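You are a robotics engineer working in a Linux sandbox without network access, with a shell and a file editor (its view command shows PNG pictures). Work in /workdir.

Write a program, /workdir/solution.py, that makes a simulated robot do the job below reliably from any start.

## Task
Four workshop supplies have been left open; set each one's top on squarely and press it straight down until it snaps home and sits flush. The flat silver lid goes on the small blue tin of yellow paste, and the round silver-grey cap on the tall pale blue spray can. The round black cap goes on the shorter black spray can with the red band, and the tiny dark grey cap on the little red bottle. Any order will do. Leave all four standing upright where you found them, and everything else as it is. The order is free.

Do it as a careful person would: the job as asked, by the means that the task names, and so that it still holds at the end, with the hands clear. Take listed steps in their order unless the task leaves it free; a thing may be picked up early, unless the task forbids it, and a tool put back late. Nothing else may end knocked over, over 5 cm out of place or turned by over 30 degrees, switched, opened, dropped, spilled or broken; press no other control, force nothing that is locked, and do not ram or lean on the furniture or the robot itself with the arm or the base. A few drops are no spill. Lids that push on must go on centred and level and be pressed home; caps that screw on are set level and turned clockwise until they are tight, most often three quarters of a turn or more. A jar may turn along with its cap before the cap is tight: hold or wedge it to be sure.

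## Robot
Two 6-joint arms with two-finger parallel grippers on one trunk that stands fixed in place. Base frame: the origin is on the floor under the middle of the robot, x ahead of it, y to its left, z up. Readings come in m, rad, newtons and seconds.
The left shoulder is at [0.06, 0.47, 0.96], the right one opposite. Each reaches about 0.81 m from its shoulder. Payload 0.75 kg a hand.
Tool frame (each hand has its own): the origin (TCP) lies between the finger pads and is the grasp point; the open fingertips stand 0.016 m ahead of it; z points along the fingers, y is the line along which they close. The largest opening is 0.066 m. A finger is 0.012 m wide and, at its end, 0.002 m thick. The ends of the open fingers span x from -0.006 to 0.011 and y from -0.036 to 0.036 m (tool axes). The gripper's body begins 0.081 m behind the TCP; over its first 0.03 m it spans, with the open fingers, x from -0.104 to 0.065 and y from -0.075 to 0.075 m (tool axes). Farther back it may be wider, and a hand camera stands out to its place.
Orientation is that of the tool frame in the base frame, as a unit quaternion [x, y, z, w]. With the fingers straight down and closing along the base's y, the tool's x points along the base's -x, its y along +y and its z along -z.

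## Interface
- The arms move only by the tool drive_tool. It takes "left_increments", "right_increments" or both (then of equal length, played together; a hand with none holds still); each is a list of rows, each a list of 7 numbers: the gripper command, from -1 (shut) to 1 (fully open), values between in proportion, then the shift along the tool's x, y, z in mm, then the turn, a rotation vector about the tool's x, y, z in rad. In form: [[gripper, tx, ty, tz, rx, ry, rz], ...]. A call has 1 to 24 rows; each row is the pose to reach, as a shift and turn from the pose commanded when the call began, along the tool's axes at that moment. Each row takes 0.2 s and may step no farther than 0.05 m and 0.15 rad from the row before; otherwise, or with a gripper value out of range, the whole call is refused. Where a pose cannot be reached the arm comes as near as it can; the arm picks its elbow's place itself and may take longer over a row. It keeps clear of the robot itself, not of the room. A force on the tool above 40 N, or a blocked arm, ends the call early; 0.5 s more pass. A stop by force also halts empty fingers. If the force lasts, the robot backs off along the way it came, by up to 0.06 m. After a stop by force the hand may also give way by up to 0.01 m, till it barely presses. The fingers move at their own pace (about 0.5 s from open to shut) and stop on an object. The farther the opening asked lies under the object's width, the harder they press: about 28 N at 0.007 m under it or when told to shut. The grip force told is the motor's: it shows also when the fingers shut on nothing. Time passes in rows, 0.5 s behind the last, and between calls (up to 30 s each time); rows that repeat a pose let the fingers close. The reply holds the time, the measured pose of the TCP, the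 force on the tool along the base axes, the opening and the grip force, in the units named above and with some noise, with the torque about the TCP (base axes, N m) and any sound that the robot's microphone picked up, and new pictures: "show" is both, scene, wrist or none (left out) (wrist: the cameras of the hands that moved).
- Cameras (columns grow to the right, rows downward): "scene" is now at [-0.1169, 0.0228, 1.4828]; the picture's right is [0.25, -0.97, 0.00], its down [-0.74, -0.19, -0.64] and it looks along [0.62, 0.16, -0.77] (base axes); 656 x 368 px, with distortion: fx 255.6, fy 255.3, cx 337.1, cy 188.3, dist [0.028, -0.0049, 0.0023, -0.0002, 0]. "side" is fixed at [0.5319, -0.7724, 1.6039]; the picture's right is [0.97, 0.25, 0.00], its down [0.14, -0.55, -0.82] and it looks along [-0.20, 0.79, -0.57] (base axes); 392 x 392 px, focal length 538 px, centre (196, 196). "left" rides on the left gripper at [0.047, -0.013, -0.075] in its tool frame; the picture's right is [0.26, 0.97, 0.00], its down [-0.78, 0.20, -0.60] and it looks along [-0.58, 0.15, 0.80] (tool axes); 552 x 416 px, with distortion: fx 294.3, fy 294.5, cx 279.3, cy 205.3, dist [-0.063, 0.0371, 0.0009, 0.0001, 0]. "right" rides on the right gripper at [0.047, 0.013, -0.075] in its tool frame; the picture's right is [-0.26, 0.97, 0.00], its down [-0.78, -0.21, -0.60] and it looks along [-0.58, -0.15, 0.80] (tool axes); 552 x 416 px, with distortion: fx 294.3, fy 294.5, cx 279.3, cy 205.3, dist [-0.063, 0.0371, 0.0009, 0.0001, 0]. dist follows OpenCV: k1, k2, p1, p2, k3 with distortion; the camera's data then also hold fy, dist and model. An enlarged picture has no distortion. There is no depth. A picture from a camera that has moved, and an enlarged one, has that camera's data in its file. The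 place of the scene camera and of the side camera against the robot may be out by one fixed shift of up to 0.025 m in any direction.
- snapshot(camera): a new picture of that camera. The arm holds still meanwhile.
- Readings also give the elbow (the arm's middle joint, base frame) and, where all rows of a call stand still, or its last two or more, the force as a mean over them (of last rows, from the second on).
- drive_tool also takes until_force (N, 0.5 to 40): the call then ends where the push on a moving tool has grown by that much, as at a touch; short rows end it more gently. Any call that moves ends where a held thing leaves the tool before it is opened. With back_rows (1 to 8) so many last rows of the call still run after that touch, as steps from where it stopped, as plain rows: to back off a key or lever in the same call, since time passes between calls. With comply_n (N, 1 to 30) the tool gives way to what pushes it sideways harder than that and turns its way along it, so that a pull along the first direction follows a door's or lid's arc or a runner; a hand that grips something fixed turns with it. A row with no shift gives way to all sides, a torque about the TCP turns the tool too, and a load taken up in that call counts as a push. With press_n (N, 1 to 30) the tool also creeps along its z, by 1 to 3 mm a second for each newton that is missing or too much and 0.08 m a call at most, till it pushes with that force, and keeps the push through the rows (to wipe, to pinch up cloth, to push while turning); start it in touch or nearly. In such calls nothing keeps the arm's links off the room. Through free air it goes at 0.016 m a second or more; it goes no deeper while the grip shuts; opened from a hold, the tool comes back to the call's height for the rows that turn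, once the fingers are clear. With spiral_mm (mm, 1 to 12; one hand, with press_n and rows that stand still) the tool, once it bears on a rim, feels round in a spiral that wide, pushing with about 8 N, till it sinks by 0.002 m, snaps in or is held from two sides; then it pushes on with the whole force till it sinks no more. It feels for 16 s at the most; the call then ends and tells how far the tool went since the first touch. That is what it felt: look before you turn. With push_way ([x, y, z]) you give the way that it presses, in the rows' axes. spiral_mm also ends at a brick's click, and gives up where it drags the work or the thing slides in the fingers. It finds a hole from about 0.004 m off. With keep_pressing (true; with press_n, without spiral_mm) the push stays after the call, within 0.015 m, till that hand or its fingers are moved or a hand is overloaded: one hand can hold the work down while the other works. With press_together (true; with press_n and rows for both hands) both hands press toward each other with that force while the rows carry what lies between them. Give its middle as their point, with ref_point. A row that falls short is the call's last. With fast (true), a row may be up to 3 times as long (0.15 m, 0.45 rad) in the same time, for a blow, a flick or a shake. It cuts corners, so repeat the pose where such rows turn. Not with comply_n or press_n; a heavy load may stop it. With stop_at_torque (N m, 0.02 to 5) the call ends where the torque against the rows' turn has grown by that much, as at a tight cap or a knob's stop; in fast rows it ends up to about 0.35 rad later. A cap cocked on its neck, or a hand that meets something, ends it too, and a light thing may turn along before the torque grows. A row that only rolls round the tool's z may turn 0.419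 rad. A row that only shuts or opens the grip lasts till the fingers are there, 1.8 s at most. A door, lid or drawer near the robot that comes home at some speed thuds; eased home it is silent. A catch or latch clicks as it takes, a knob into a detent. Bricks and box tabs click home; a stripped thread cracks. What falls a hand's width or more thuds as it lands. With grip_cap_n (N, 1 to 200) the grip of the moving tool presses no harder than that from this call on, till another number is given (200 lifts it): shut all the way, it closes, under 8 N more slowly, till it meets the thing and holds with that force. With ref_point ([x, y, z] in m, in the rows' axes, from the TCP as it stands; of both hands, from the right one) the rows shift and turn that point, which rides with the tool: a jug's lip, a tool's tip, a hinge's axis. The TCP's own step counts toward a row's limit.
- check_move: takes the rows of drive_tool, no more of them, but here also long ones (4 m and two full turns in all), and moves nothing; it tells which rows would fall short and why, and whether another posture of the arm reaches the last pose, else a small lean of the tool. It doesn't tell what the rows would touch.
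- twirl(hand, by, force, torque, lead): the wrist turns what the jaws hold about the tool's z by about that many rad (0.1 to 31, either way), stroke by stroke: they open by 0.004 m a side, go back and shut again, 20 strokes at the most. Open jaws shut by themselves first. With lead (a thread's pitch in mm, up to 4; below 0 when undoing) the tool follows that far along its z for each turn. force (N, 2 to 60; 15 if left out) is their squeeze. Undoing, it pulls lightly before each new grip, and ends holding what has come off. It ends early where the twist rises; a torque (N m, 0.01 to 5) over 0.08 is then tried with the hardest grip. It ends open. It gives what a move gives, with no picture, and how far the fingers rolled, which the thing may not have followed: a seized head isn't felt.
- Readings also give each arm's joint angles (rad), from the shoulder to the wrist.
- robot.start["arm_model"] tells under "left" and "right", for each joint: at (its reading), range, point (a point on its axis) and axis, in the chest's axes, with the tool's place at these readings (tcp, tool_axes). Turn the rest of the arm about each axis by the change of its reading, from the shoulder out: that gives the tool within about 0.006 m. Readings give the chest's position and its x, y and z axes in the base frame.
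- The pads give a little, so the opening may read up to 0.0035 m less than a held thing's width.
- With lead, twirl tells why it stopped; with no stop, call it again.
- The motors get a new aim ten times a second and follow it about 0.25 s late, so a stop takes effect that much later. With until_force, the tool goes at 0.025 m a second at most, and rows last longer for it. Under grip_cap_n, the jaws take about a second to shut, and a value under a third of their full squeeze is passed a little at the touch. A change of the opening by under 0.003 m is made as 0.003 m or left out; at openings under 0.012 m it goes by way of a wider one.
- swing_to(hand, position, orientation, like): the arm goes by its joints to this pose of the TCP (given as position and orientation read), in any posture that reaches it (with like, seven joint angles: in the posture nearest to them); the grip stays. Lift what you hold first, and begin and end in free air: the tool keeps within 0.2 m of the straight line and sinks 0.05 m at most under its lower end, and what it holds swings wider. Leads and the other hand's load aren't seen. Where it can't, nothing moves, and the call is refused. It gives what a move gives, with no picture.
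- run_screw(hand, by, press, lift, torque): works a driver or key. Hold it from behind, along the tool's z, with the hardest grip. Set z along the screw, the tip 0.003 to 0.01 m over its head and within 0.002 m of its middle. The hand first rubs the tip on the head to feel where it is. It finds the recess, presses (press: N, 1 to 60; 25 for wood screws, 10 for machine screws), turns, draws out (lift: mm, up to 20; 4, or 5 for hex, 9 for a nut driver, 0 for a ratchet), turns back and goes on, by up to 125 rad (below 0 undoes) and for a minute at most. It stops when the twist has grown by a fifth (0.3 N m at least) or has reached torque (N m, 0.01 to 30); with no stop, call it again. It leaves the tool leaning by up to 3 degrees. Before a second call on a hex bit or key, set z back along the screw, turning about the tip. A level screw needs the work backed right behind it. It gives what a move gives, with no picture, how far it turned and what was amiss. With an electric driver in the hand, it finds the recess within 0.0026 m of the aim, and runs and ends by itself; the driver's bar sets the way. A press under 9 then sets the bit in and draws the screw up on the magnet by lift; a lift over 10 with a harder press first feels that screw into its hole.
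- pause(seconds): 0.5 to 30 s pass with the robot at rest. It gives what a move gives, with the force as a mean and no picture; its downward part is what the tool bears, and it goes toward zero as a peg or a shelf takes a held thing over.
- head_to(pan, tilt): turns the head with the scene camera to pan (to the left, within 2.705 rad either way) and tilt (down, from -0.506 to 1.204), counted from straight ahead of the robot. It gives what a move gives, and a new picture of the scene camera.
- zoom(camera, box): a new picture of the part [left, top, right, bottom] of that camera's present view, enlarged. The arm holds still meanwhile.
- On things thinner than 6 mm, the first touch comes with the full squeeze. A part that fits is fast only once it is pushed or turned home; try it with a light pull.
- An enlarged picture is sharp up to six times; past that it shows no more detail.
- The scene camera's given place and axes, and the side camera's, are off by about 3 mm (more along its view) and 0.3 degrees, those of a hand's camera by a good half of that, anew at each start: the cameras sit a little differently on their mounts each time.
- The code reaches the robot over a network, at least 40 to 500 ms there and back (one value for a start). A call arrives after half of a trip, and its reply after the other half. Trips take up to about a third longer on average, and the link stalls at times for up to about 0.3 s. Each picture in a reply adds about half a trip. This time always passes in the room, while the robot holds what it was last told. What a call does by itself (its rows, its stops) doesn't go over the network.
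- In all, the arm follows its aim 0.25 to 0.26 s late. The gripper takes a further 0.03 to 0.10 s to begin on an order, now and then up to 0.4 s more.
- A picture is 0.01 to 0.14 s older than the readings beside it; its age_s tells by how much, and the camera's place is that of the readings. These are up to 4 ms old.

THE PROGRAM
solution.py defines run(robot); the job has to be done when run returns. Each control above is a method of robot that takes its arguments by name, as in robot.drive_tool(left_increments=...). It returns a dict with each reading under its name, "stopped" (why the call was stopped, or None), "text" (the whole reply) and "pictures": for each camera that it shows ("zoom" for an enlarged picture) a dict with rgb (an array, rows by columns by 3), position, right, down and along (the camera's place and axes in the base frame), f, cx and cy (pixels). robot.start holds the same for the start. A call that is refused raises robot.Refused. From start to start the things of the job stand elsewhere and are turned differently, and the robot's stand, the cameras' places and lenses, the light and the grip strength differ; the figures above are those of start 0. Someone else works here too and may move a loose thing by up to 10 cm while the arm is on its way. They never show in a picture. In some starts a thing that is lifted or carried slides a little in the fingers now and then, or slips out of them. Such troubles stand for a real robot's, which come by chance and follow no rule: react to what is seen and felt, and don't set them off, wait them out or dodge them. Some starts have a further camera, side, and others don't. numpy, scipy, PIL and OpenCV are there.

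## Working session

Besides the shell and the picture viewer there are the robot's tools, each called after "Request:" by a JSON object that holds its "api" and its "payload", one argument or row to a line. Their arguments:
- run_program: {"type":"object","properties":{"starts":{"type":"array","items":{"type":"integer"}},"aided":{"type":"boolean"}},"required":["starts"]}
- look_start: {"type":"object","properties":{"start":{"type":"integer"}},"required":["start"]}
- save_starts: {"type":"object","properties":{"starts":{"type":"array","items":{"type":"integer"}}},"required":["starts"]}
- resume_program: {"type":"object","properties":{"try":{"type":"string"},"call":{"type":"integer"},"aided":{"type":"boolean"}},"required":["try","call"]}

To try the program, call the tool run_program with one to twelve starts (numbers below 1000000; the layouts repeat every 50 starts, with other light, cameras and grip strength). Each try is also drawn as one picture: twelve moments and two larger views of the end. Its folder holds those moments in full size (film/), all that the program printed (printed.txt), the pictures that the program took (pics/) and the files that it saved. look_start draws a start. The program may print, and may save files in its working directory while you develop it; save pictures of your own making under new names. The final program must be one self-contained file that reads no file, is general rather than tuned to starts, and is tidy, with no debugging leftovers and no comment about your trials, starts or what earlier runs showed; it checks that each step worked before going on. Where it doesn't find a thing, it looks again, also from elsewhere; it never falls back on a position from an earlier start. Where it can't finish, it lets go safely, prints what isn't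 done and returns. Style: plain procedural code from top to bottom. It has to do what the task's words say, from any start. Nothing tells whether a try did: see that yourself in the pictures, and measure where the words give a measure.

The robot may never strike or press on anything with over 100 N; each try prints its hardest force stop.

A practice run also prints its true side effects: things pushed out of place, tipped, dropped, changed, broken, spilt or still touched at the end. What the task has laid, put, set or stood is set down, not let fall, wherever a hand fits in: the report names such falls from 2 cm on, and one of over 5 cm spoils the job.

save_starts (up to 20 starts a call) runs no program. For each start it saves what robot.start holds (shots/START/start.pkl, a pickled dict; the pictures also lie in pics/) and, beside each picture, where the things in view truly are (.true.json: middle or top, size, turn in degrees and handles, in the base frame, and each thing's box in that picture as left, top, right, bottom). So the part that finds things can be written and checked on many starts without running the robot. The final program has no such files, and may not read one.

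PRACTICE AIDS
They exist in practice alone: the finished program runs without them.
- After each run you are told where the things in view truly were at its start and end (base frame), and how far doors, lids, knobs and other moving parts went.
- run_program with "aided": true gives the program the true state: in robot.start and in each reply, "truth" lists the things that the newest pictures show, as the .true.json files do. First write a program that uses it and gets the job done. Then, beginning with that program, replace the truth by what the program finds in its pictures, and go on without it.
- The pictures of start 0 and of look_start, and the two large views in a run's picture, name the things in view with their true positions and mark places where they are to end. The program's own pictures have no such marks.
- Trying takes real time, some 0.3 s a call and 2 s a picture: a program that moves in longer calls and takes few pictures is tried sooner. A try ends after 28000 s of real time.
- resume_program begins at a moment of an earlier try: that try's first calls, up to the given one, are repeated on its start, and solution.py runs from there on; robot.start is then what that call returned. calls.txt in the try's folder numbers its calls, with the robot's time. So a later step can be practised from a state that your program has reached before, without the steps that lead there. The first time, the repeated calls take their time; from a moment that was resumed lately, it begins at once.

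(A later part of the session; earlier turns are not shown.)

```bash
cd /workdir && cat src/p5_motion.py src/p6_plan.py
```

```text
# ---------------------------------------------------------------- moving the arms

FULL_GAP = 0.066
TRAIL = np.array([0.002, 0.0, 0.005, 0.0025, 0.003, 0.0015])  # rad by which friction holds each joint back
SHOULDER_TRAIL = 0.0055  # the same for a rising shoulder, for each N m that it bears
SLACK = np.array([0, 1.0, 0, 0, 0, 0])  # the ways at which the command lies on the joints
REVERSING_COST = np.array([2.0, 4.0, 2.0, 1.0, 1.0, 1.0])


class Trouble(Exception):
    """A step did not work."""


def note(job, reply):
    """Take in the readings of a reply."""
    for arm in job.arms.values():
        arm.read = pose(Rotation.from_quat(reply[arm.name + "_orientation"]).as_matrix(), reply[arm.name + "_position"])
        arm.q = inverse(arm, arm.read)
        arm.gap = reply[arm.name + "_finger_gap"]
        arm.force = np.array(reply.get(arm.name + "_mean force", reply[arm.name + "_force"]))
    job.reply = reply
    job.snapped |= "snap" in reply.get("heard", "")
    if reply.get("heard") or reply.get("stopped"): log('   EVENT', reply["time_s"], reply.get("heard"), reply.get("stopped"), [a.gap for a in job.arms.values()])  #dev
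    return reply


def trail(arm, q, way):
    """How far the command lies from joints that last moved the given way."""
    lead = TRAIL * way
    lead[1] = SHOULDER_TRAIL * weight_torques(arm, q)[1] * (way[1] - 1) / 2
    return lead


def play(job, arm, aims, **options):
    """Send commanded joint angles as rows; raises Trouble where the robot stops them."""
    for first in range(0, len(aims), 24):
        back, rows = inv(forward(arm, arm.aim)), []
        for arm.aim in aims[first:first + 24]:
            step = back @ forward(arm, arm.aim)
            rows.append([2 * arm.opening / FULL_GAP - 1, *(step[:3, 3] / MM).tolist(), *turn_vector(step[:3, :3]).tolist()])
        reply = note(job, job.robot.drive_tool(**{arm.name + "_increments": rows}, **options))
        if reply["stopped"]:
            arm.aim, arm.way = arm.q, SLACK
            raise Trouble("the %s arm was stopped: %s" % (arm.name, reply["stopped"]))


def spaced(arm, first, last, pace):
    """Rows from one command to another, none longer than pace (m) or turning too fast."""
    _, _, axes, tips = links(arm, np.linspace(first, last, 21))
    turns = norm(turn_vector(axes[1:] @ np.swapaxes(axes[:-1], 1, 2)), axis=1)
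    count = 20 * max(norm(np.diff(tips, axis=0), axis=1).max() / pace, turns.max() / 0.1)
    return list(np.linspace(first, last, int(max(count, np.abs(last - first).max() / 0.15)) + 2)[1:])


def travel(job, arm, path, pace=0.025):
    """Move through joint angles, taking up each joint's friction first where it turns round."""
    aims, q = [arm.aim], arm.q
    for goal in path:
        way = np.where(np.abs(goal - q) > 1e-6, np.sign(goal - q), arm.way)
        if np.any(way != arm.way):
            aims += spaced(arm, aims[-1], aims[-1] + trail(arm, q, way) - trail(arm, q, arm.way), 0.04)
        aims += spaced(arm, aims[-1], aims[-1] + goal - q + trail(arm, goal, way) - trail(arm, q, way), pace)
        q, arm.way = goal, way
    play(job, arm, aims[1:] + aims[-1:])


def set_fingers(job, arm, opening, force=200):
    arm.opening = min(opening, FULL_GAP)
    play(job, arm, [arm.aim] * 8, grip_cap_n=force)


def correction(job, arm, tool, tolerance):
    """The joint changes worth making toward a tool frame; friction makes small ones unsure, so few are used."""
    goal = joints_for(job, arm, tool)
    weighted = jacobian(arm, goal) / tolerance[:, None]
    miss, best, least = weighted @ (goal - arm.q), None, np.inf
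    for used in itertools.product((False, True), repeat=6):
        used, change = np.array(used), np.zeros(6)
        change[used] = np.linalg.lstsq(weighted[:, used], miss, rcond=None)[0]
        cost = (np.sum((weighted @ change - miss) ** 2) + np.sum((change - goal + arm.q) ** 2) / 0.03 ** 2
                + np.where(change * arm.way < 0, REVERSING_COST, 0.5) @ used)
        if cost < least:
            best, least = change, cost
    return best


def settle(job, arm, tool, tolerance, tries=8):
    """Bring the tool to a frame close by, to within about the tolerance on each of the six axes."""
    for _ in range(tries):
        change = correction(job, arm, tool, tolerance)
        if not change.any():
            break
        q0, w0, l0 = arm.q, arm.way, arm.aim - arm.q  #dev
        travel(job, arm, [arm.q + change], 0.006)
        MOVES.write(' '.join('%.5f' % x for x in np.r_[arm.name == 'left', q0, w0, l0, change, arm.q - q0, arm.aim - arm.q]) + '\n'); MOVES.flush()  #dev


def hand_frame(place, heading, pitch, roll=0.0):
    """A tool frame whose fingers lean from straight down by pitch toward heading, with the camera behind."""
    return pose(turn(UP * heading) @ turn((0, np.pi - pitch, 0)) @ turn((roll, 0, 0)), place)


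def parked(arm):
    return inverse(arm, hand_frame((0.28, arm.shoulder[1], 1.2), 0, 0))


# ---------------------------------------------------------------- taking pictures

def tagged(picture, arm):
    """The picture with its centre counted from the middle of the first pixel, and the state of its arm."""
    state = dict(q=arm.q, gap=arm.gap) if arm else {}
    return dict(picture, cx=picture["cx"] - 0.5, cy=picture["cy"] - 0.5, arm=arm, **state)


def enlarged(job, picture, middle, factor):
    size = np.array(picture["rgb"].shape[1::-1])
    half = size / factor / 2
    middle = np.clip(middle, half, size - half)
    box = np.round(np.r_[middle - half, middle + half]).astype(int).tolist()
    camera = picture["arm"].name if picture["arm"] else "scene"
    return tagged(job.robot.zoom(camera=camera, box=box)["pictures"]["zoom"], picture["arm"])


def take_survey(job, pan=0.0):
    """One sharp picture of the whole work area from the head."""
    picture = tagged(note(job, job.robot.head_to(pan=pan, tilt=0.75))["pictures"]["scene"], None)
    camera = given_camera(picture)
    return stitched([enlarged(job, picture, project(picture, camera, placed(camera, np.array([u, v, 1]))), SURVEY_FOCUS / picture["f"])
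                     for v in (0.09, -0.16) for u in (-0.66, -0.22, 0.22, 0.66)])


def hand_picture(job, arm):
    """A new picture from a hand's camera, which also refines the calibration."""
    play(job, arm, [arm.aim], show="wrist")
    picture = tagged(job.reply["pictures"][arm.name], arm)
    picture["calibrated"] = calibrate(job, picture)
    return picture


def calibrate_arm(job, arm):
    """Show the bench to a hand's camera in several postures, well above the cans."""
    side, good = np.sign(arm.shoulder[1]), 0
    for x, y, z, heading, pitch, roll in ((0.40, 0.36, 1.17, -0.9, -0.1, 0.0), (0.48, 0.42, 1.17, -0.1, 0.1, 0.4),
                                          (0.32, 0.38, 1.16, -0.2, -0.1, -0.4), (0.46, 0.30, 1.18, -1.5, 0.6, 0.0),
                                          (0.36, 0.10, 1.18, -0.3, 0.5, 0.0)):
        travel(job, arm, [inverse(arm, hand_frame((x, side * y, z), side * heading, pitch, side * roll))])
        picture = hand_picture(job, arm)
        seat_camera(job, picture)
        log('  seat', job.dbg[0] / MM, job.dbg[1], picture["calibrated"])  #dev
        good += picture["calibrated"]
    travel(job, arm, [parked(arm)])
    if good < 2:
        raise Trouble("the %s hand's camera does not recognise the bench" % arm.name)


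# ---------------------------------------------------------------- planning

WORK_AREA = np.array([(0.3, -0.6), (0.8, 0.6)])
CLUTTER = (0.63, 0.66, 0.76, 0.86), (0, 0.035, 0.045, 0.45)  # how high other things rise toward the back of the bench


def block(xs, ys, zs):
    """Points on the faces of a box given in mm, at most 14 mm apart."""
    steps = [np.linspace(low, high, int((high - low) / 14) + 2) for low, high in (xs, ys, zs)]
    points = np.stack(np.meshgrid(*steps), -1).reshape(-1, 3)
    return points[np.any((points == points.min(0)) | (points == points.max(0)), 1)] * MM


FINGER_POINTS = np.vstack([block((back, front), (0, thick), (z, z)) for z, back, front, thick in (
    (15.8, -2, 10, 2), (4, -6, 12, 7), (-10, -11, 15, 13), (-25, -16, 18, 20), (-40, -21, 21, 25), (-57, -26, 28, 27))])
PALM_POINTS = np.vstack([block((-30, 25), (-75, 75), (-100, -78)), block((40, 65), (-25, 25), (-100, -80)),
                         block((-40, 20), (-30, 30), (-145, -100)), block((-115, -60), (-22, 22), (-140, -95))])
LIMB_RADII = np.array([32, 30, 30, 30, 28, 24, 20, 20, 20, 20, 28, 38, 38]) * MM  # from the hand to the elbow
TIP = np.array([(-1.2, 0, 15.8), (9.3, 0, 15.8)]) * MM
CAMERA_CORNER = np.array([65, 0, -80]) * MM


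def clearance(job, arm, q, opening, beside=(), load=None):
    """How far the arm stays from the bench and the things, for each row of joint readings.

    The load is a top with its frame in the hand. It and the fingers may touch the things beside them, and the bench."""
    errors = job.errors[arm.errors]
    elbow, wrist, axes, tip = links(arm, bent(arm, errors, q))
    fingers = np.vstack([(FINGER_POINTS + (0, opening / 2, 0)) * (1, side, 1) for side in (-1, 1)])
    if load:
        fingers = np.vstack([fingers, placed(load[1], load[0].parts[0].points[::3])])
    points = np.vstack([fingers, PALM_POINTS]) @ np.swapaxes(axes, 1, 2) + tip[:, None]
    limbs = [wrist + 0.04 * axes[..., 2]] + [wrist + share * (elbow - wrist) for share in np.linspace(0, 1, len(LIMB_RADII) - 1)]
    points = np.concatenate([points, np.stack(limbs, 1)], 1) + errors[15:18]
    thickness = np.r_[np.zeros(points.shape[1] - len(limbs)), LIMB_RADII]
    least = points[..., 2] - BENCH - np.interp(points[..., 0], *CLUTTER) - thickness
    if beside:
        least[:, :len(fingers)] = 1
    for thing in job.things.values():
        if thing.frame is not None and not (load and thing is load[0]):
            away = norm(points[..., :2] - thing.frame[:2, 3], axis=-1)
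            for radius, height in thing.bulk:
                gap = np.hypot(np.maximum(away - radius, 0), np.maximum(points[..., 2] - thing.frame[2, 3] - height, 0)) - thickness
                first = len(fingers) if any(thing is other for other in beside) else 0
                least[:, first:] = np.minimum(least[:, first:], gap[:, first:])
    return least.min(1)


def awkwardness(arm, q):
    """A cost for postures near the end of the arm's reach, a straight wrist or a joint's limit."""
    margin = np.minimum(q - arm.limits[:, 0], arm.limits[:, 1] - q).min(-1)
    elbow, wrist = q[..., 2] - arm.bend, q[..., 4]
    cost = (12 * np.maximum(0.7 - elbow, 0) ** 2 + 8 * np.maximum(0.55 - wrist, 0) ** 2
            + 10 * np.maximum(0.3 - margin, 0) ** 2 + 0.1 * q[..., 3] ** 2)
    return np.where((elbow < 0.15) | (wrist < 0.2) | (margin < 0.07), np.inf, cost)


def grip_frame(top, pitch, pushing=False):
    """The tool in the top's axes when its fingertips, leaning by pitch, grip the top or push on its middle."""
    axes = hand_frame((0, 0, 0), 0, pitch)
    tips = placed(axes, TIP)
    lowest = tips[tips[:, 2].argmin()]
    if pushing:
        return shifted(axes, UP * top.height - lowest - (tips.mean(0) - lowest) * (1, 0, 0) * np.exp(-pitch / (8 * DEG)))
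    contact = lowest + (tips.mean(0) - lowest) * np.cos(pitch) ** 2
    rise = max(top.tip_height - lowest[2], top.soft * (9 * MM - placed(axes, CAMERA_CORNER)[2]))
    return shifted(axes, (2 * MM * np.sin(pitch) - contact[0], 0, min(rise, top.height - 8 * MM * top.soft - lowest[2])))


def opening_for(top):
    return min(top.width + 14 * MM, FULL_GAP)


def best_heading(job, arm, top, grip, spot, heights, load, any_way=False):
    """The best way for the hand to come straight down over a spot on the bench: (cost, heading of the top's axes)."""
    ways = np.arange(72) * np.pi / 36 if any_way or top.yaws == 1 else yaw_of(spot) + np.array([0, np.pi])
    q = joints_for(job, arm, [[standing(*spot[:2, 3], way, height) @ grip for height in heights] for way in ways])
    costs = awkwardness(arm, q).max(1) + np.abs(q[:, 0, 3] - q[:, -1, 3])
    possible = np.isfinite(costs)
    if possible.any():
        beside = (top, top.base) if heights[0] else (top,)
        room = clearance(job, arm, q[possible].reshape(-1, 6), opening_for(top), beside, load).reshape(-1, len(heights)).min(1)
        costs[possible] += np.where(room < 3 * MM, np.inf, np.maximum(25 * MM - room, 0) ** 2 / (10 * MM) ** 2)
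        job.room = dict(zip(ways[possible], room))  #dev
    return costs.min(), ways[costs.argmin()]


def setting_heading(job, arm, top, grip):
    return best_heading(job, arm, top, grip, top.base.frame, (top.seat, top.base.height + top.hover), (top, inv(grip)))


def plan_grip(job, top, purpose):
    """The best hand, grip and heading with which to "set" the top on, "move" it to a better place or "push" it home."""
    best, pushing = SimpleNamespace(cost=np.inf), purpose == "push"
    offsets = np.array([0, -12, 12, -24, 24]) * MM if top.yaws > 1 and not pushing else [0]
    for offset, arm, pitch in itertools.product(offsets, job.arms.values(), np.arange(6, 73, 3) * DEG):
        grip = shifted(grip_frame(top, pitch, pushing), (offset, 0, 0))
        cost = 2 * (pitch - top.pitch) ** 2 + abs(offset) / (8 * MM)
        if cost < best.cost and purpose == "set":
            cost += setting_heading(job, arm, top, grip)[0]
        if cost < best.cost:
            taking, heading = best_heading(job, arm, top, grip, top.frame, (top.level, top.level + top.height + 5 * MM), None, pushing)
            if cost + 0.6 * taking < best.cost:
                best = SimpleNamespace(cost=cost + 0.6 * taking, arm=arm, grip=grip, heading=heading)
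                best.pitch, best.offset = pitch, offset  #dev
    return best


def free_spot(job, arm, top):
    """A frame on bare bench at which a held top can be set down, and from which it is best taken to its base."""
    others = [thing for thing in job.things.values() if thing is not top and thing.frame is not None]
    near, held_at = top.frame if top.base.frame is None else top.base.frame, top.frame
    camera, spots = true_camera(job, job.survey), []
    for x, y in itertools.product(np.arange(WORK_AREA[0, 0], 0.55, 0.025), np.arange(*WORK_AREA[:, 1], 0.04)):
        around = project(job.survey, camera, placed(standing(x, y), ring(0, 1, 1, 1) * np.tile([0.02, 0.04], 16)[:, None]))
        if (sample(job.survey["bare"], around[None]).mean() > 0.95
                and all(norm(thing.frame[:2, 3] - (x, y)) > thing.bulk[0, 0] + 50 * MM for thing in others)):
            cost, heading = best_heading(job, arm, top, inv(top.in_hand), standing(x, y), (0, 20 * MM), (top, top.in_hand), True)
            spots.append((cost + 10 * norm(near[:2, 3] - (x, y)), standing(x, y, heading)))
    best, least = None, np.inf
    for cost, top.frame in sorted(spots, key=lambda spot: spot[0])[:25]:
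        if cost < least:
            cost += 0 if top.base.frame is None else min(plan_grip(job, top, "set").cost, 50)
            if cost < least:
                best, least = top.frame, cost
    top.frame = held_at
    return best


def within_reach(arm, frames):
    q = inverse(arm, frames)
    q[..., 2] = np.maximum(q[..., 2], arm.bend + 0.3)
    q[..., 4] = np.clip(q[..., 4], 0.25, arm.limits[4, 1] - 0.1)
    return q


def route(job, arm, goal):
    """Joint angles that lead to the goal, clear of everything: up and back, across, and down again."""
    def detours(q):
        frame, back = forward(arm, q), -about_z(q[0])[:, 0]
        vias = within_reach(arm, np.array([shifted(frame, UP * up + back * inward) for up in (0.03, 0.07, 0.12, 0.18, 0.25)
                                           for inward in (0, 0.04, 0.1)]))
        vias[:, [3, 5]] = np.where(np.abs(vias[:, [3, 5]] - q[[3, 5]]) < 2, vias[:, [3, 5]], q[[3, 5]])
        return [(via, crowding(q, via, 1)) for via in [q, *np.clip(vias, *(arm.limits + (0.07, -0.07)).T)]]

    def crowding(first, last, easing):
        """By how much the leg comes too near to something; with easing, room has to grow from its first end on."""
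        q = np.linspace(first, last, int(np.abs(last - first).max() / 0.04) + 2)
        room, tips = clearance(job, arm, q, opening, load=load), links(arm, q)[3]
        wanted = np.minimum(room[0] + 0.25 * norm(tips - tips[0], axis=1), 35 * MM) if easing else 35 * MM
        return max(np.max(wanted - room), 0)

    def length(first, last):
        return norm(np.diff(links(arm, np.linspace(first, last, 5))[3], axis=0), axis=1).sum()

    load = arm.held and (arm.held, arm.held.in_hand)
    opening = arm.gap if load else arm.opening
    options = sorted(((length(arm.q, first) + length(first, last) + length(last, goal) + 40 * max(rising, sinking), first, last)
                      for first, rising in detours(arm.q) for last, sinking in detours(goal)), key=lambda option: option[0])
    best, least = None, np.inf
    for cost, first, last in options:
        if cost < least:
            cost += 40 * crowding(first, last, 0)
            if cost < least:
                best, least = [first, last, goal], cost
    job.dbg = least  #dev
    return best
```

```bash
cd /workdir && cat src/p7_hand.py src/p8_main.py dev_log.py mk.py dm.py core.py ed.py t18.py
```

```text
# ---------------------------------------------------------------- close work

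PAD_GIVE = 0.4 * MM
CARRYING_GRIP = 8  # N; a harder grip squashes the thin caps
HELD_SPREAD = np.array([2 * MM, 1 * MM, 2 * MM, 1.5 * DEG, 4 * DEG, 1.5 * DEG, 0.008, 0.015])
CLOSE_SPREAD = np.array([5 * MM, 5 * MM, 1 * MM, 0.3 * DEG, 0.3 * DEG, 5 * DEG])
ROUGH = np.array([1.2 * MM] * 3 + [1 * DEG] * 3)
CENTRING = np.array([0.5 * MM, 0.5 * MM, 1.2 * MM] + [0.6 * DEG] * 3)
LOWERING = np.array([1.2 * MM, 1.2 * MM, 0.4 * MM] + [1.2 * DEG] * 3)
PRESSING = np.array([0.5 * MM, 0.5 * MM, 0.4 * MM] + [0.7 * DEG] * 3)


def corners(thing):
    return placed(thing.frame, np.vstack([part.points for part in parts_at(thing, thing.frame)]))


def close_up(job, picture, points):
    """The part of a hand's picture that shows the points, enlarged where that pays."""
    pixels = np.clip(project(picture, true_camera(job, picture), points), 0, picture["rgb"].shape[1::-1])
    low, high = pixels.min(0), pixels.max(0)
    factor = min(np.min(picture["rgb"].shape[1::-1] / (high - low + 30)), 3)
    return enlarged(job, picture, (low + high) / 2, factor) if factor > 1.3 else picture


def locate(job, picture, thing, reach=0.0):
    """Refine the place of a standing thing, which may be off by reach; returns the share of edges that agree."""
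    frame = standing(*thing.frame[:2, 3], yaw_of(thing.frame), thing.level)
    if reach:
        shifts = grid(reach, 1 * MM, (1, 1, 0))
        scores = scan(job, picture, thing, frame, shifts, blockers_of(job, picture, thing))
        frame = shifted(frame, shifts[np.argmax(scores - 3 * norm(shifts, axis=1))])
    frame, support = fit_standing(job, picture, thing, frame, CLOSE_SPREAD)
    job.dbg = '%.2f' % support, mmdeg(difference(frame, thing.frame))  #dev
    if support > 0.4:
        thing.frame = frame
    return support


def fit_held(job, picture, top, in_hand):
    """How the top sits in the fingers, starting from a guess: (share of edges that agree, frame in the hand, swell)."""
    tool = picture_tool(picture, job.errors)
    swell = np.array([min((picture["gap"] + PAD_GIVE) / top.width - 1, 0) * top.soft, 0])

    def moved(change):
        return tool @ nudged(np.eye(4), change[:6]) @ in_hand @ swelling(top, swell + change[6:])

    change, support = fit(job, picture, top, moved, HELD_SPREAD, (12, 8, 5, 3, 2, 1.5, 1.5))
    return support, nudged(np.eye(4), change[:6]) @ in_hand, swell + change[6:]


def slid_guesses(job, picture, top):
    """The likeliest frames in the hand for a top that may have slid or swung between the fingers."""
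    tool, shifts, guesses = picture_tool(picture, job.errors), grid(14 * MM, 1 * MM, (1, 0, 1)), []
    for swing in np.arange(-30, 31, 10) * DEG:
        in_hand = shifted(pose(turn((0, swing, 0)), (0, 0, 0)) @ shifted(top.in_hand, -TIP.mean(0)), TIP.mean(0))
        frame = tool @ in_hand @ swelling(top, top.swell)
        scores = scan(job, picture, top, frame, shifts @ tool[:3, :3].T, blockers_of(job, picture, top))
        guesses.append((scores.max(), shifted(in_hand, shifts[scores.argmax()])))
    return [in_hand for _, in_hand in sorted(guesses, key=lambda guess: -guess[0])[:3]]


def holds(arm):
    return arm.held is not None and 0.75 * arm.held.width < arm.gap < arm.held.width + 4 * MM


def look_at_top(job, arm, top, reach=0.0):
    picture = hand_picture(job, arm)
    if reach:
        locate(job, picture, top, reach)
    close = close_up(job, picture, corners(top))
    support = locate(job, close, top)
    log(' look', draw(job, close, [top]), int(picture['calibrated']), *job.dbg, top.frame[:3, 3] / MM, tru(job, top.name))  #dev
    if support < 0.5:
        raise Trouble("the %s is not where it was" % top.name)


def look_at_held(job, arm, top, with_base=False, reach=0.0):
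    """Measure how the top sits in the fingers and, if asked, where its base stands; returns how well the base shows."""
    picture = hand_picture(job, arm)
    if not holds(arm):
        log(' lost', draw(job, picture, []), arm.gap / MM, tru(job, top.name))  #dev
        raise Trouble("the %s is not in the fingers" % top.name)
    top.frame = true_tool(job, arm) @ top.in_hand
    points = corners(top)
    if with_base:
        below = corners(top.base)
        points = np.vstack([points, below[below[:, 2] > BENCH + top.seat - 45 * MM]])
    close = close_up(job, picture, points)
    support, in_hand, swell = fit_held(job, close, top, top.in_hand)
    s0 = support  #dev
    if support < 0.9 * top.support:
        others = [fit_held(job, close, top, guess) for guess in slid_guesses(job, picture, top)]
        support, in_hand, swell = max([(support + 0.03, in_hand, swell)] + others, key=lambda found: found[0])
    slip = mmdeg(difference(in_hand, top.in_hand)); job.dbg = ()  #dev
    if support < 0.45:
        log(' unseen', draw(job, picture, [top]), s0, support, arm.gap / MM, tru(job, top.name))  #dev
        raise Trouble("the %s cannot be made out in the fingers" % top.name)
    top.support, top.in_hand, top.swell, top.frame = support, in_hand, swell, true_tool(job, arm) @ in_hand
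    seen = locate(job, close, top.base, reach) if with_base else 0.0
    log(' held', draw(job, close, [top, top.base] if with_base else [top]), int(picture['calibrated']), s0, support, 'slip', slip, 'base', *job.dbg, 'REL', relative(top), 'sw', top.swell * 100, 'gap %.1f' % (arm.gap / MM), tru(job, top.name, top.base.name))  #dev
    return seen


def go(job, arm, goal):
    for via, pace in zip(route(job, arm, goal), (0.015, 0.025, 0.012)):
        if np.abs(via - arm.q).max() > 0.005:
            travel(job, arm, [via], pace)


def slide(job, arm, tool, pace=0.008):
    """Move the tool along a straight line to a frame."""
    here = true_tool(job, arm)
    change = difference(tool, here)
    shares = np.linspace(0, 1, int(norm(change[:3]) / 0.015) + 2)[1:]
    travel(job, arm, [joints_for(job, arm, nudged(here, change * share)) for share in shares], pace)


def rise(job, arm, height):
    slide(job, arm, shifted(true_tool(job, arm), UP * height))


def ease(job, arm):
    """Take the push off whatever the hand bears on."""
    play(job, arm, [arm.q + trail(arm, arm.q, arm.way)] * 2)


def let_go(job, arm, top):
    ease(job, arm)
    arm.held, top.swell = None, np.zeros(2)
    set_fingers(job, arm, opening_for(top))
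    rise(job, arm, top.height + 8 * MM)


def pick_up(job, top, plan):
    arm, turned = plan.arm, plan.heading - yaw_of(top.frame)

    def over(height):
        return upright(top.frame, height, turned) @ plan.grip

    arm.opening = opening_for(top)
    go(job, arm, joints_for(job, arm, over(top.height + 15 * MM)))
    log(' route', job.dbg)  #dev
    look_at_top(job, arm, top, 12 * MM)
    for height in (top.height - top.tip_height + 7 * MM, 4.5 * MM):
        slide(job, arm, over(height), 0.006)
        settle(job, arm, over(height), CENTRING)
        look_at_top(job, arm, top)
    settle(job, arm, over(2 * MM), CENTRING, 3)
    settle(job, arm, over(0), LOWERING, 3)
    log(' off', mmdeg(difference(true_tool(job, arm), over(0))), 'F', arm.force)  #dev
    set_fingers(job, arm, 0, CARRYING_GRIP if top.height > 6 * MM else 200)
    top.in_hand, top.support, arm.held = inv(true_tool(job, arm)) @ upright(top.frame, 0, turned), 0.75, top
    top.in_hand[1, 3] = 0
    look_at_held(job, arm, top)
    rise(job, arm, 20 * MM + (top.base.height - top.level) * (top.level > 0))
    top.level = 0.0
    look_at_held(job, arm, top)


def put_down(job, arm, top):
    spot = free_spot(job, arm, top)
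    if spot is None:
        raise Trouble("there is no room to set the %s down" % top.name)
    go(job, arm, joints_for(job, arm, shifted(spot, UP * 20 * MM) @ inv(top.in_hand)))
    lowest = placed(inv(top.in_hand), TIP)[:, 2].min()
    for height in (8 * MM, 1 * MM):
        slide(job, arm, shifted(spot, UP * (height + max(1 * MM - lowest, 0))) @ inv(top.in_hand), 0.005)
    top.frame = spot
    let_go(job, arm, top)


def press(job, arm, top, over):
    """Push straight down in small steps, keeping the top centred and level, until it snaps home or will not."""
    job.snapped = False
    for _ in range(30):
        tool = true_tool(job, arm)
        height = (tool @ top.in_hand)[2, 3] - top.base.frame[2, 3]
        log('   step', relative(top, tool @ top.in_hand), 'F', arm.force, 'lead', (arm.aim - arm.q) / MM, 'gap %.1f' % (arm.gap / MM))  #dev
        if (job.snapped or height < top.seat - 5 * MM or arm.force[2] > 30
                or placed(tool, TIP)[:, 2].min() < BENCH + top.shoulder + 0.5 * MM):
            break
        travel(job, arm, [arm.q + correction(job, arm, over(height - 1.5 * MM), PRESSING)], 0.003)
    top.done = job.snapped


def put_on(job, arm, top):
    base = top.base
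    cost, heading = setting_heading(job, arm, top, inv(top.in_hand))
    if not np.isfinite(cost):
        raise Trouble("the %s cannot be set on as it is held" % top.name)
    turned = heading - yaw_of(base.frame)

    def over(height):
        return upright(base.frame, height, turned) @ inv(top.in_hand)

    go(job, arm, joints_for(job, arm, over(base.height + top.hover + 8 * MM)))
    log(' route', job.dbg)  #dev
    if look_at_held(job, arm, top, True, 4 * MM) < 0.65 and not find(job, take_survey(job), base, 12 * MM):
        raise Trouble("the %s is not where it was" % base.name)
    for height in np.linspace(base.height + top.hover, top.seat + 7 * MM, 3):
        settle(job, arm, over((true_tool(job, arm) @ top.in_hand)[2, 3] - base.frame[2, 3] - 1 * MM), ROUGH, 2)
        slide(job, arm, over(height), 0.005)
        settle(job, arm, over(height), CENTRING)
        look_at_held(job, arm, top, True)
    set_fingers(job, arm, 0)
    look_at_held(job, arm, top, True)
    settle(job, arm, over(top.seat + 6 * MM), CENTRING)
    press(job, arm, top, over)
    top.level, top.frame = top.seat, upright(base.frame, top.seat)
    let_go(job, arm, top)
    log(' end', draw(job, hand_picture(job, arm), [top, base]), top.done, tru(job, top.name, base.name))  #dev


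def push_home(job, top, plan):
    """Press a top that lies loose on its base with the shut fingertips."""
    arm, turned = plan.arm, plan.heading - yaw_of(top.frame)

    def over(height):
        return upright(top.base.frame, height, turned) @ plan.grip

    arm.opening = opening_for(top)
    go(job, arm, joints_for(job, arm, over(top.seat + 25 * MM)))
    look_at_top(job, arm, top, 8 * MM)
    top.in_hand, top.base.frame = inv(plan.grip), standing(*top.frame[:2, 3], yaw_of(top.frame))
    set_fingers(job, arm, 0)
    slide(job, arm, over(top.seat + 7 * MM), 0.005)
    settle(job, arm, over(top.seat + 7 * MM), CENTRING)
    press(job, arm, top, over)
    ease(job, arm)
    rise(job, arm, 25 * MM)
    log(' pushed', draw(job, hand_picture(job, arm), [top, top.base]), top.done, tru(job, top.name, top.base.name))  #dev


# ---------------------------------------------------------------- the job

MOST_TRIES = 6  # for each top


def find(job, picture, thing, reach=None):
    """Look for a thing within reach of where it was, or anywhere; True if it is there."""
    low, high = WORK_AREA if reach is None else (thing.frame[:2, 3] - reach, thing.frame[:2, 3] + reach)
    frame, score = search(job, picture, thing, low, high)
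    found = score > thing.least_score * (0.7 if reach and reach < 20 * MM else 1)
    job.found.append('%s%s/%s:%.2f%s' % (thing.name[:7], '^' * (thing.level > 0), reach and int(reach / MM), score, '' if found else '!'))  #dev
    if found:
        thing.frame = frame
    return found


def find_on_base(job, picture, top):
    """Look for a top on its base; one that has snapped on may have been moved together with it."""
    known, top.frame, top.level = top.frame, upright(top.base.frame, top.seat), top.seat
    if find(job, picture, top, 10 * MM) or top.done and find(job, picture, top, 110 * MM):
        top.base.frame = standing(*top.frame[:2, 3], yaw_of(top.frame if top.yaws > 1 else top.base.frame))
    else:
        top.frame, top.level, top.done = known, 0.0, False


def find_things(job):
    """Bring the places of all things up to date; one that does not show has no frame."""
    picture, held = take_survey(job), [arm.held for arm in job.arms.values()]
    job.found = []  #dev
    for top in job.tops:
        if top.tries and top.base.frame is not None and not any(top is other for other in held):
            find_on_base(job, picture, top)
    settled = held + [thing for top in job.tops if top.level for thing in (top, top.base)]
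    for thing in job.things.values():
        if not any(thing is other for other in settled):
            if not (thing.frame is not None and find(job, picture, thing, 10 * MM) or find(job, picture, thing)):
                thing.frame = None
    log('FOUND', draw(job, picture, [t for t in job.things.values() if t.frame is not None]), *job.found)  #dev


def work_on(job):
    """Take the next step of the job; False if there is none left that can be taken."""
    for arm in job.arms.values():
        if arm.held:
            top = arm.held
            top.tries += 1
            look_at_held(job, arm, top)
            if (top.base.frame is not None and top.tries <= MOST_TRIES
                    and np.isfinite(setting_heading(job, arm, top, inv(top.in_hand))[0])):
                put_on(job, arm, top)
            else:
                put_down(job, arm, top)
            return True
    tops = [top for top in job.tops if not top.done and top.tries < MOST_TRIES and top.frame is not None and top.base.frame is not None]
    for top, purpose in [(top, "push" if top.level else "set") for top in tops] + [(top, "move") for top in tops if not top.level]:
        plan = plan_grip(job, top, purpose)
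        if np.isfinite(plan.cost):
            log('==', top.name, purpose, plan.arm.name, 'pitch %.0f off %.0f head %.0f cost %.1f t %.0f' % (plan.pitch / DEG, plan.offset / MM, plan.heading / DEG, plan.cost, job.reply["time_s"]))  #dev
            top.tries += 1
            if purpose == "push":
                push_home(job, top, plan)
            else:
                pick_up(job, top, plan)
                (put_on if purpose == "set" else put_down)(job, plan.arm, top)
            return True
    return False


def withdraw(job, arm, upset):
    """Park an arm; after a trouble it first frees itself and rises."""
    if upset and np.abs(arm.q - parked(arm)).max() > 0.1:
        if not holds(arm):
            set_fingers(job, arm, opening_for(arm.held) if arm.held else arm.opening)
            arm.held = None
        rise(job, arm, 40 * MM)
    go(job, arm, parked(arm))


def run(robot):
    things = describe_things()
    job = SimpleNamespace(robot=robot, arms={hand: describe_arm(robot.start, hand) for hand in HANDS}, things=things,
                          tops=[things[name] for name in ("lid", "tiny cap", "black cap", "silver cap")], snapped=False,
                          errors=np.zeros(48), spread=np.diag(np.square(SCENE_SPREAD + 2 * ARM_SPREAD)))
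    note(job, robot.start)
    for arm in job.arms.values():
        arm.aim = arm.q
        seat_camera(job, tagged(robot.start["pictures"][arm.name], arm))
    for arm in job.arms.values():
        travel(job, arm, [parked(arm)])
    job.survey = take_survey(job)
    mark_bare_bench(job, job.survey)
    for arm in job.arms.values():
        calibrate_arm(job, arm)
    for _ in range(4 * MOST_TRIES + 4):
        find_things(job)
        try:
            if not work_on(job):
                break
            upset = False
        except Trouble as trouble:
            print(trouble)
            log('TROUBLE', trouble, job.reply["time_s"], [a.gap for a in job.arms.values()])  #dev
            upset = True
        for arm in job.arms.values():
            withdraw(job, arm, upset)
    for top in job.tops:
        print("The %s is %s the %s." % (top.name, "on" if top.done else "NOT fast on", top.base.name))
    log('END', [top.done for top in job.tops], job.reply["time_s"], time.process_time())  #dev
import pickle, time
np.set_printoptions(precision=1,suppress=True,linewidth=200)
LOG=open('log.txt','w'); MOVES=open('moves.txt','w')
def log(*a): LOG.write(' '.join(('%.2f'%x if isinstance(x,float) else str(x)) for x in a)+'\n'); LOG.flush()
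NAMES={'flux tin':'tin','zinc spray can':'blue can','glue activator can':'black can','threadlock bottle':'bottle','zinc spray can cap':'silver cap','glue activator can cap':'black cap','flux tin lid':'lid','threadlock cap':'tiny cap'}
def true_things(reply):
    t=reply.get('truth') or []
    if isinstance(t,dict): t=t.get('things',t)
    return {NAMES.get(x['name'],x['name']):x for x in t}
def tru(job,*names):
    t=true_things(job.reply)
    return ' '.join('%s:%s t%s y%s'%(n[:9],(np.array(t[n]['centre'])*1000).round().astype(int),t[n].get('tilt'),t[n].get('yaw')) for n in names if n in t)
def mmdeg(d): return np.r_[d[:3]/MM,d[3:]/DEG]
NPIC=[0]
def draw(job,p,things,tag=''):
    cam=true_camera(job,p); im=np.ascontiguousarray(p['rgb'][:,:,::-1]); im=(255*(im/255.)**.75).astype(np.uint8)
    for th in things:
        fr=th.frame@swelling(th,th.swell); pts,n=outline(p,cam,th,fr,blockers_of(job,p,th),160); px=project(p,cam,placed(fr,pts))
        if not len(px): continue
        d,cl=nearest_edges(p,px,n,1.5)
        for (u,v),g in zip(px,cl*np.exp(-.5*(d/1.2)**2)): cv2.circle(im,(int(u*16),int(v*16)),16,(0,int(255*g),int(255*(1-g))),-1,cv2.LINE_AA,4)
    if im.shape[1]>1000: im=cv2.resize(im,None,fx=.6,fy=.6,interpolation=cv2.INTER_AREA)
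    NPIC[0]+=1; cv2.putText(im,'%d %s'%(NPIC[0],tag),(4,16),0,.5,(0,255,255),1); cv2.imwrite('d%03d.jpg'%NPIC[0],im)
    q={k:v for k,v in p.items() if k not in('edges','tints','arm','covered')}; q['arm']=p['arm'].name if p['arm'] else None
    pickle.dump(dict(picture=q,errors=job.errors,frames={n:t.frame for n,t in job.things.items()},names=[t.name for t in things],truth=true_things(job.reply),tag=tag,mounts={h:a.mount for h,a in job.arms.items()},level={n:t.level for n,t in job.things.items()},swell={n:t.swell for n,t in job.things.items()},in_hand={n:getattr(t,'in_hand',None) for n,t in job.things.items()}),open('d%03d.pkl'%NPIC[0],'wb'))
    return NPIC[0]

def sounds(job):
    return {k:v for k,v in job.reply.items() if not k.startswith(('left','right','chest','head')) and k not in('text','pictures','truth','time_s','stopped')}

def relative(top,f=None):
    f=top.frame if f is None else f; b=top.base.frame; h=(inv(b)@f)[2,3]
    return np.r_[(f[:3,3]-placed(b,UP*h))[:2]/MM,h/MM,(f[:2,2]-b[:2,2])/DEG,((yaw_of(f)-yaw_of(b))/DEG+90)%180-90 if top.yaws>1 else 0]
import glob,sys
def source(dev=False):
    s=''.join(open(f).read() for f in sorted(glob.glob('/workdir/src/p*.py')))
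    return s if dev else ''.join(l for l in s.splitlines(True) if not l.rstrip().endswith('#dev'))
if __name__=='__main__':
    s=source(len(sys.argv)>1)
    for f in sys.argv[1:]: s+='\n\n'+open(f).read()
    open('/workdir/solution.py','w').write(s)
    compile(s,'solution.py','exec')
import sys,glob,cv2,numpy as np
# dm.py rundir cols scale ids...
d=sorted(glob.glob('/workdir/runs/'+sys.argv[1]+'*'))[0]; cols=int(sys.argv[2]); sc=float(sys.argv[3])
ids=[int(x) for x in sys.argv[4:]]
fs=[d+'/d%03d.jpg'%i for i in ids] or sorted(glob.glob(d+'/d*.jpg'))
ims=[cv2.resize(cv2.imread(f),(int(552*sc),int(416*sc)),interpolation=cv2.INTER_AREA) for f in fs]
while len(ims)%cols: ims.append(ims[0]*0)
cv2.imwrite('/workdir/v/a.png',np.vstack([np.hstack(ims[r*cols:r*cols+cols]) for r in range(len(ims)//cols)]))
import mk,pickle,json,time,glob,sys
log=lambda *a:None
mmdeg=lambda d:np.r_[d[:3]/MM,d[3:]/DEG]
exec(compile(mk.source(),'core_src','exec'))
np.set_printoptions(precision=2,suppress=True,linewidth=170)
def offline(start):
    st=pickle.load(open(f'/workdir/shots/{start}/start.pkl','rb'))
    job=SimpleNamespace(arms={h:describe_arm(st,h) for h in HANDS},errors=np.zeros(48),spread=np.diag(np.array(SCENE_SPREAD+ARM_SPREAD*2)**2))
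    job.snapped=False; job.found=[]
    for a in job.arms.values(): a.calibrated_at=np.zeros(6)
    return job
def fix(p,**kw): return dict(p,cx=p['cx']-.5,cy=p['cy']-.5,**kw)
def load(run,i):
    d=sorted(glob.glob('/workdir/runs/'+run+'*'))[0]; r=pickle.load(open(d+'/d%03d.pkl'%i,'rb'))
    job=offline(int(d.split('start')[1])%50); job.errors=r['errors']; job.things=describe_things()
    for n,t in job.things.items():
        t.frame=r['frames'][n]; t.in_hand=r['in_hand'][n]; t.swell=r.get('swell',{}).get(n,np.zeros(2)); t.level=r.get('level',{}).get(n,0.)
    p=dict(r['picture']); p['arm']=job.arms[p['arm']] if p['arm'] else None
    if 'mounts' in r:
        for h,m in r['mounts'].items(): job.arms[h].mount=m
    return job,p,r
def edit(f,*pairs):
    f='/workdir/src/'+f if '/' not in f and f[0]=='p' and f[1].isdigit() else f
    s=open(f).read()
    for a,b in pairs:
        if isinstance(a,tuple):
            i=s.index(a[0]); j=s.index(a[1],i) if a[1] else len(s); s=s[:i]+b+s[j:]
        else:
            assert a in s,(f,a); s=s.replace(a,b)
    open(f,'w').write(s)
import mk
from core import *
exec(compile(mk.source(True),'core_src','exec'))
from truth import truth
for s in ([int(a) for a in sys.argv[1:]] or range(30)):
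    job=offline(s); job.things=describe_things(); tr=truth(s); o='%2d'%s; t=time.time()
    if s==5: j5,job.survey,_=load('016_start5',1); job.errors[:6]=j5.errors[:6]; job.survey['covered']=np.ones(job.survey['rgb'].shape[:2],bool); mark_bare_bench(job,job.survey)
    for n,th in job.things.items(): th.frame=standing(*tr[n][:2],tr[n][2]*DEG)
    for n in ('lid','tiny cap','black cap','silver cap'):
        top=job.things[n]; p=plan_grip(job,top,'set'); m=' '
        if not np.isfinite(p.cost): p=plan_grip(job,top,'move'); m='M'
        o+=' |%s%s%s p%3.0f h%4.0f c%4.1f'%(m,p.arm.name[0],'%3.0f'%(p.offset/MM) if top.yaws>1 else '',p.pitch/DEG,(p.heading/DEG+180)%360-180,p.cost) if np.isfinite(p.cost) else ' |         NONE      '
        if m=='M' and np.isfinite(p.cost):
            top.in_hand=inv(p.grip); top.frame=free_spot(job,p.arm,top) if hasattr(job,'survey') else top.frame; p=plan_grip(job,top,'set'); print('relay',top.frame[:2,3],yaw_of(top.frame)/DEG,p.arm.name,p.pitch/DEG,p.cost)
        top.frame=shifted(top.base.frame,UP*top.seat); top.level=top.seat
        p=plan_grip(job,top,'push'); o+=' %s%2.0f %3.1f'%(p.arm.name[0],p.pitch/DEG,p.cost) if np.isfinite(p.cost) else ' NONE   '
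    print(o,'%.1f'%(time.time()-t))
```

```bash
cd /workdir && ls runs | tail -20 && for d in runs/017_*; do echo $d; grep -E "^==|TROUBLE|EVENT|END" $d/log.txt | cut -c1-170; done
```

```text
013_start0
014_start0
015_start0
015_start6
016_start1
016_start2
016_start5
016_start6
017_start10
017_start11
017_start17
017_start20
017_start22
017_start24
017_start3
017_start4
017_start55
017_start7
017_start8
017_start9
runs/017_start10
== lid set left pitch 18 off 0 head 270 cost 0.1 t 66
   EVENT 167.10 snap None [0.0406, 0.0659]
== tiny cap set left pitch 15 off 0 head 300 cost 0.0 t 186
   EVENT 282.90 snap None [0.0148, 0.0659]
== black cap set left pitch 30 off 0 head 105 cost 0.0 t 301
   EVENT 393.20 snap None [0.0445, 0.0659]
== silver cap set left pitch 42 off 0 head 15 cost 0.2 t 412
   EVENT 526.40 snap None [0.048, 0.0659]
END [True, True, True, True] 544.40 63.02
runs/017_start11
== lid set right pitch 45 off 0 head 90 cost 1.1 t 76
   EVENT 231.60 snap None [0.066, 0.0406]
== tiny cap set left pitch 15 off 0 head 110 cost 0.0 t 255
   EVENT 365.50 snap None [0.0145, 0.0556]
== black cap set left pitch 39 off 0 head 35 cost 0.1 t 384
   EVENT 511.30 snap None [0.0445, 0.0556]
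== silver cap set left pitch 60 off 0 head 0 cost 1.0 t 532
   EVENT 680.80 snap None [0.0481, 0.0556]
END [True, True, True, True] 702.20 65.20
runs/017_start17
== lid set right pitch 42 off 0 head 90 cost 1.7 t 71
   EVENT 197.10 snap None [0.0659, 0.0407]
== tiny cap set left pitch 15 off 0 head 325 cost 0.0 t 216
   EVENT 306.90 snap None [0.0147, 0.0556]
== black cap set left pitch 45 off 0 head 30 cost 0.2 t 326
   EVENT 426.00 snap None [0.0445, 0.0556]
== silver cap set right pitch 60 off 0 head 335 cost 1.3 t 447
   EVENT 562.30 snap None [0.0596, 0.0477]
END [True, True, True, True] 583.40 60.40
runs/017_start20
== lid set right pitch 45 off -12 head 90 cost 2.9 t 82
   EVENT 234.30 snap None [0.066, 0.0407]
== tiny cap set left pitch 15 off 0 head 180 cost 0.0 t 257
   EVENT 384.30 snap None [0.0147, 0.0557]
== black cap set left pitch 54 off 0 head 245 cost 0.5 t 406
   EVENT 561.10 snap None [0.0449, 0.0557]
== silver cap set right pitch 69 off 0 head 100 cost 3.1 t 586
   EVENT 763.70 snap None [0.0598, 0.0467]
END [True, True, True, True] 789.10 61.12
runs/017_start22
== lid set right pitch 48 off 24 head 90 cost 7.6 t 80
TROUBLE the lid cannot be set on as it is held 145.50 [0.0659, 0.0407]
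== lid set right pitch 51 off 24 head 320 cost 7.9 t 205
TROUBLE the lid cannot be set on as it is held 255.00 [0.0659, 0.0407]
== lid set right pitch 51 off 24 head 309 cost 7.8 t 318
TROUBLE the tin is not where it was 384.40 [0.0659, 0.0407]
TROUBLE the tin is not where it was 429.20 [0.0659, 0.0407]
== tiny cap set left pitch 15 off 0 head 325 cost 0.0 t 496
   EVENT 614.90 snap None [0.0148, 0.0559]
== black cap set left pitch 39 off 0 head 35 cost 0.1 t 634
   EVENT 792.30 snap None [0.0448, 0.0559]
== silver cap set right pitch 60 off 0 head 340 cost 1.5 t 816
   EVENT 976.30 snap None [0.0596, 0.0481]
END [False, True, True, True] 1000.60 97.18
runs/017_start24
== lid set right pitch 15 off 0 head 90 cost 0.0 t 76
   EVENT 204.70 snap None [0.0659, 0.0407]
== tiny cap set left pitch 39 off 0 head 240 cost 0.4 t 226
   EVENT 369.70 snap None [0.0147, 0.0559]
== black cap set left pitch 48 off 0 head 30 cost 0.3 t 390
   EVENT 491.40 snap None [0.0445, 0.0559]
== silver cap set right pitch 63 off 0 head 355 cost 2.6 t 514
   EVENT 640.10 snap None [0.0595, 0.0482]
END [True, True, True, True] 663.00 60.19
runs/017_start3
== lid set right pitch 24 off 0 head 270 cost 0.1 t 66
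   EVENT 189.30 snap None [0.066, 0.0408]
== tiny cap set left pitch 18 off 0 head 25 cost 0.0 t 208
   EVENT 278.40 snap None [0.0145, 0.0558]
== black cap set left pitch 42 off 0 head 320 cost 0.1 t 298
   EVENT 406.50 snap None [0.045, 0.0558]
== silver cap set right pitch 48 off 0 head 315 cost 0.3 t 427
   EVENT 540.30 snap None [0.06, 0.0485]
END [True, True, True, True] 560.80 60.65
runs/017_start4
== lid set right pitch 15 off 0 head 270 cost 0.0 t 72
   EVENT 159.00 None stopped in row 4 (right hand): the held thing left the tool; the commanded pose is now the measured one [0.066, 0.0]
TROUBLE the right arm was stopped: stopped in row 4 (right hand): the held thing left the tool; the commanded pose is now the measured one 159.00 [0.066, 0.0]
== lid push right pitch 15 off 0 head 25 cost 0.0 t 178
   EVENT 216.20 snap None [0.066, 0.0]
== tiny cap set left pitch 15 off 0 head 325 cost 0.0 t 233
   EVENT 325.90 snap None [0.0146, 0.0]
== black cap set left pitch 48 off 0 head 30 cost 0.3 t 346
   EVENT 479.40 snap None [0.0452, 0.0]
== silver cap set right pitch 57 off 0 head 335 cost 0.6 t 502
   EVENT 616.00 snap None [0.0602, 0.0476]
END [True, True, True, True] 638.60 66.90
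runs/017_start55
== lid set right pitch 51 off -24 head 90 cost 7.6 t 67
== lid push right pitch 18 off 0 head 45 cost 0.0 t 225
== lid push right pitch 18 off 0 head 45 cost 0.0 t 297
== lid push right pitch 15 off 0 head 50 cost 0.0 t 369
== lid push right pitch 15 off 0 head 50 cost 0.0 t 438
== lid push right pitch 15 off 0 head 50 cost 0.0 t 506
== tiny cap set left pitch 15 off 0 head 340 cost 0.0 t 574
   EVENT 658.90 snap None [0.0145, 0.0]
== black cap set left pitch 30 off 0 head 325 cost 0.0 t 681
   EVENT 767.00 snap None [0.0447, 0.0]
== silver cap set right pitch 42 off 0 head 55 cost 0.1 t 788
   EVENT 893.80 snap None [0.0596, 0.0477]
END [False, True, True, True] 913.70 87.95
runs/017_start7
== lid set right pitch 27 off 0 head 90 cost 0.1 t 79
   EVENT 193.60 snap None [0.066, 0.0408]
== tiny cap set left pitch 30 off 0 head 315 cost 0.2 t 216
   EVENT 314.20 snap None [0.0148, 0.0559]
== black cap set right pitch 57 off 0 head 340 cost 3.0 t 338
   EVENT 466.30 snap None [0.0299, 0.0447]
== silver cap set right pitch 42 off 0 head 310 cost 0.1 t 489
   EVENT 621.80 snap None [0.0299, 0.0481]
END [True, True, True, True] 643.30 59.12
runs/017_start8
== lid set right pitch 15 off 0 head 90 cost 0.0 t 78
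   EVENT 228.40 snap None [0.066, 0.0408]
== tiny cap set left pitch 15 off 0 head 340 cost 0.0 t 251
   EVENT 382.20 snap None [0.0145, 0.0558]
== black cap set left pitch 36 off 0 head 70 cost 0.0 t 408
   EVENT 541.00 snap None [0.0449, 0.0558]
== silver cap set left pitch 54 off 0 head 40 cost 0.5 t 564
   EVENT 708.00 snap None [0.0482, 0.0558]
END [True, True, True, True] 729.10 62.37
runs/017_start9
== lid set right pitch 24 off 0 head 270 cost 5.2 t 68
   EVENT 137.10 None stopped in row 3 (right hand): the force on the tool passed its limit at 40 N (the readings are from after the stop); the commanded pose is now the m
TROUBLE the right arm was stopped: stopped in row 3 (right hand): the force on the tool passed its limit at 40 N (the readings are from after the stop); the commanded pos
== lid set right pitch 24 off 0 head 45 cost 4.9 t 193
   EVENT 248.50 thud stopped in row 9 (right hand): the held thing left the tool; the commanded pose is now the measured one [0.0659, 0.0]
TROUBLE the right arm was stopped: stopped in row 9 (right hand): the held thing left the tool; the commanded pose is now the measured one 248.50 [0.0659, 0.0]
== tiny cap set left pitch 18 off 0 head 320 cost 0.0 t 266
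   EVENT 359.00 snap None [0.0149, 0.0559]
== black cap set left pitch 33 off 0 head 315 cost 0.0 t 378
   EVENT 479.80 snap None [0.0454, 0.0559]
== silver cap set right pitch 30 off 0 head 50 cost 0.0 t 501
   EVENT 616.50 snap None [0.0602, 0.0478]
== lid move right pitch 6 off 0 head 232 cost 2.4 t 636
   EVENT 646.10 None stopped in row 24 (right hand): the force on the tool passed its limit at 40 N (the readings are from after the stop); the commanded pose is now the 
TROUBLE the right arm was stopped: stopped in row 24 (right hand): the force on the tool passed its limit at 40 N (the readings are from after the stop); the commanded po
== lid set right pitch 30 off 0 head 52 cost 0.2 t 664
   EVENT 708.30 None stopped in row 4 (right hand): the held thing left the tool; the commanded pose is now the measured one [0.0602, 0.0]
TROUBLE the right arm was stopped: stopped in row 4 (right hand): the held thing left the tool; the commanded pose is now the measured one 708.30 [0.0602, 0.0]
== lid set right pitch 30 off 0 head 51 cost 0.2 t 723
   EVENT 838.60 snap None [0.0602, 0.0408]
END [True, True, True, False] 857.60 107.83
```

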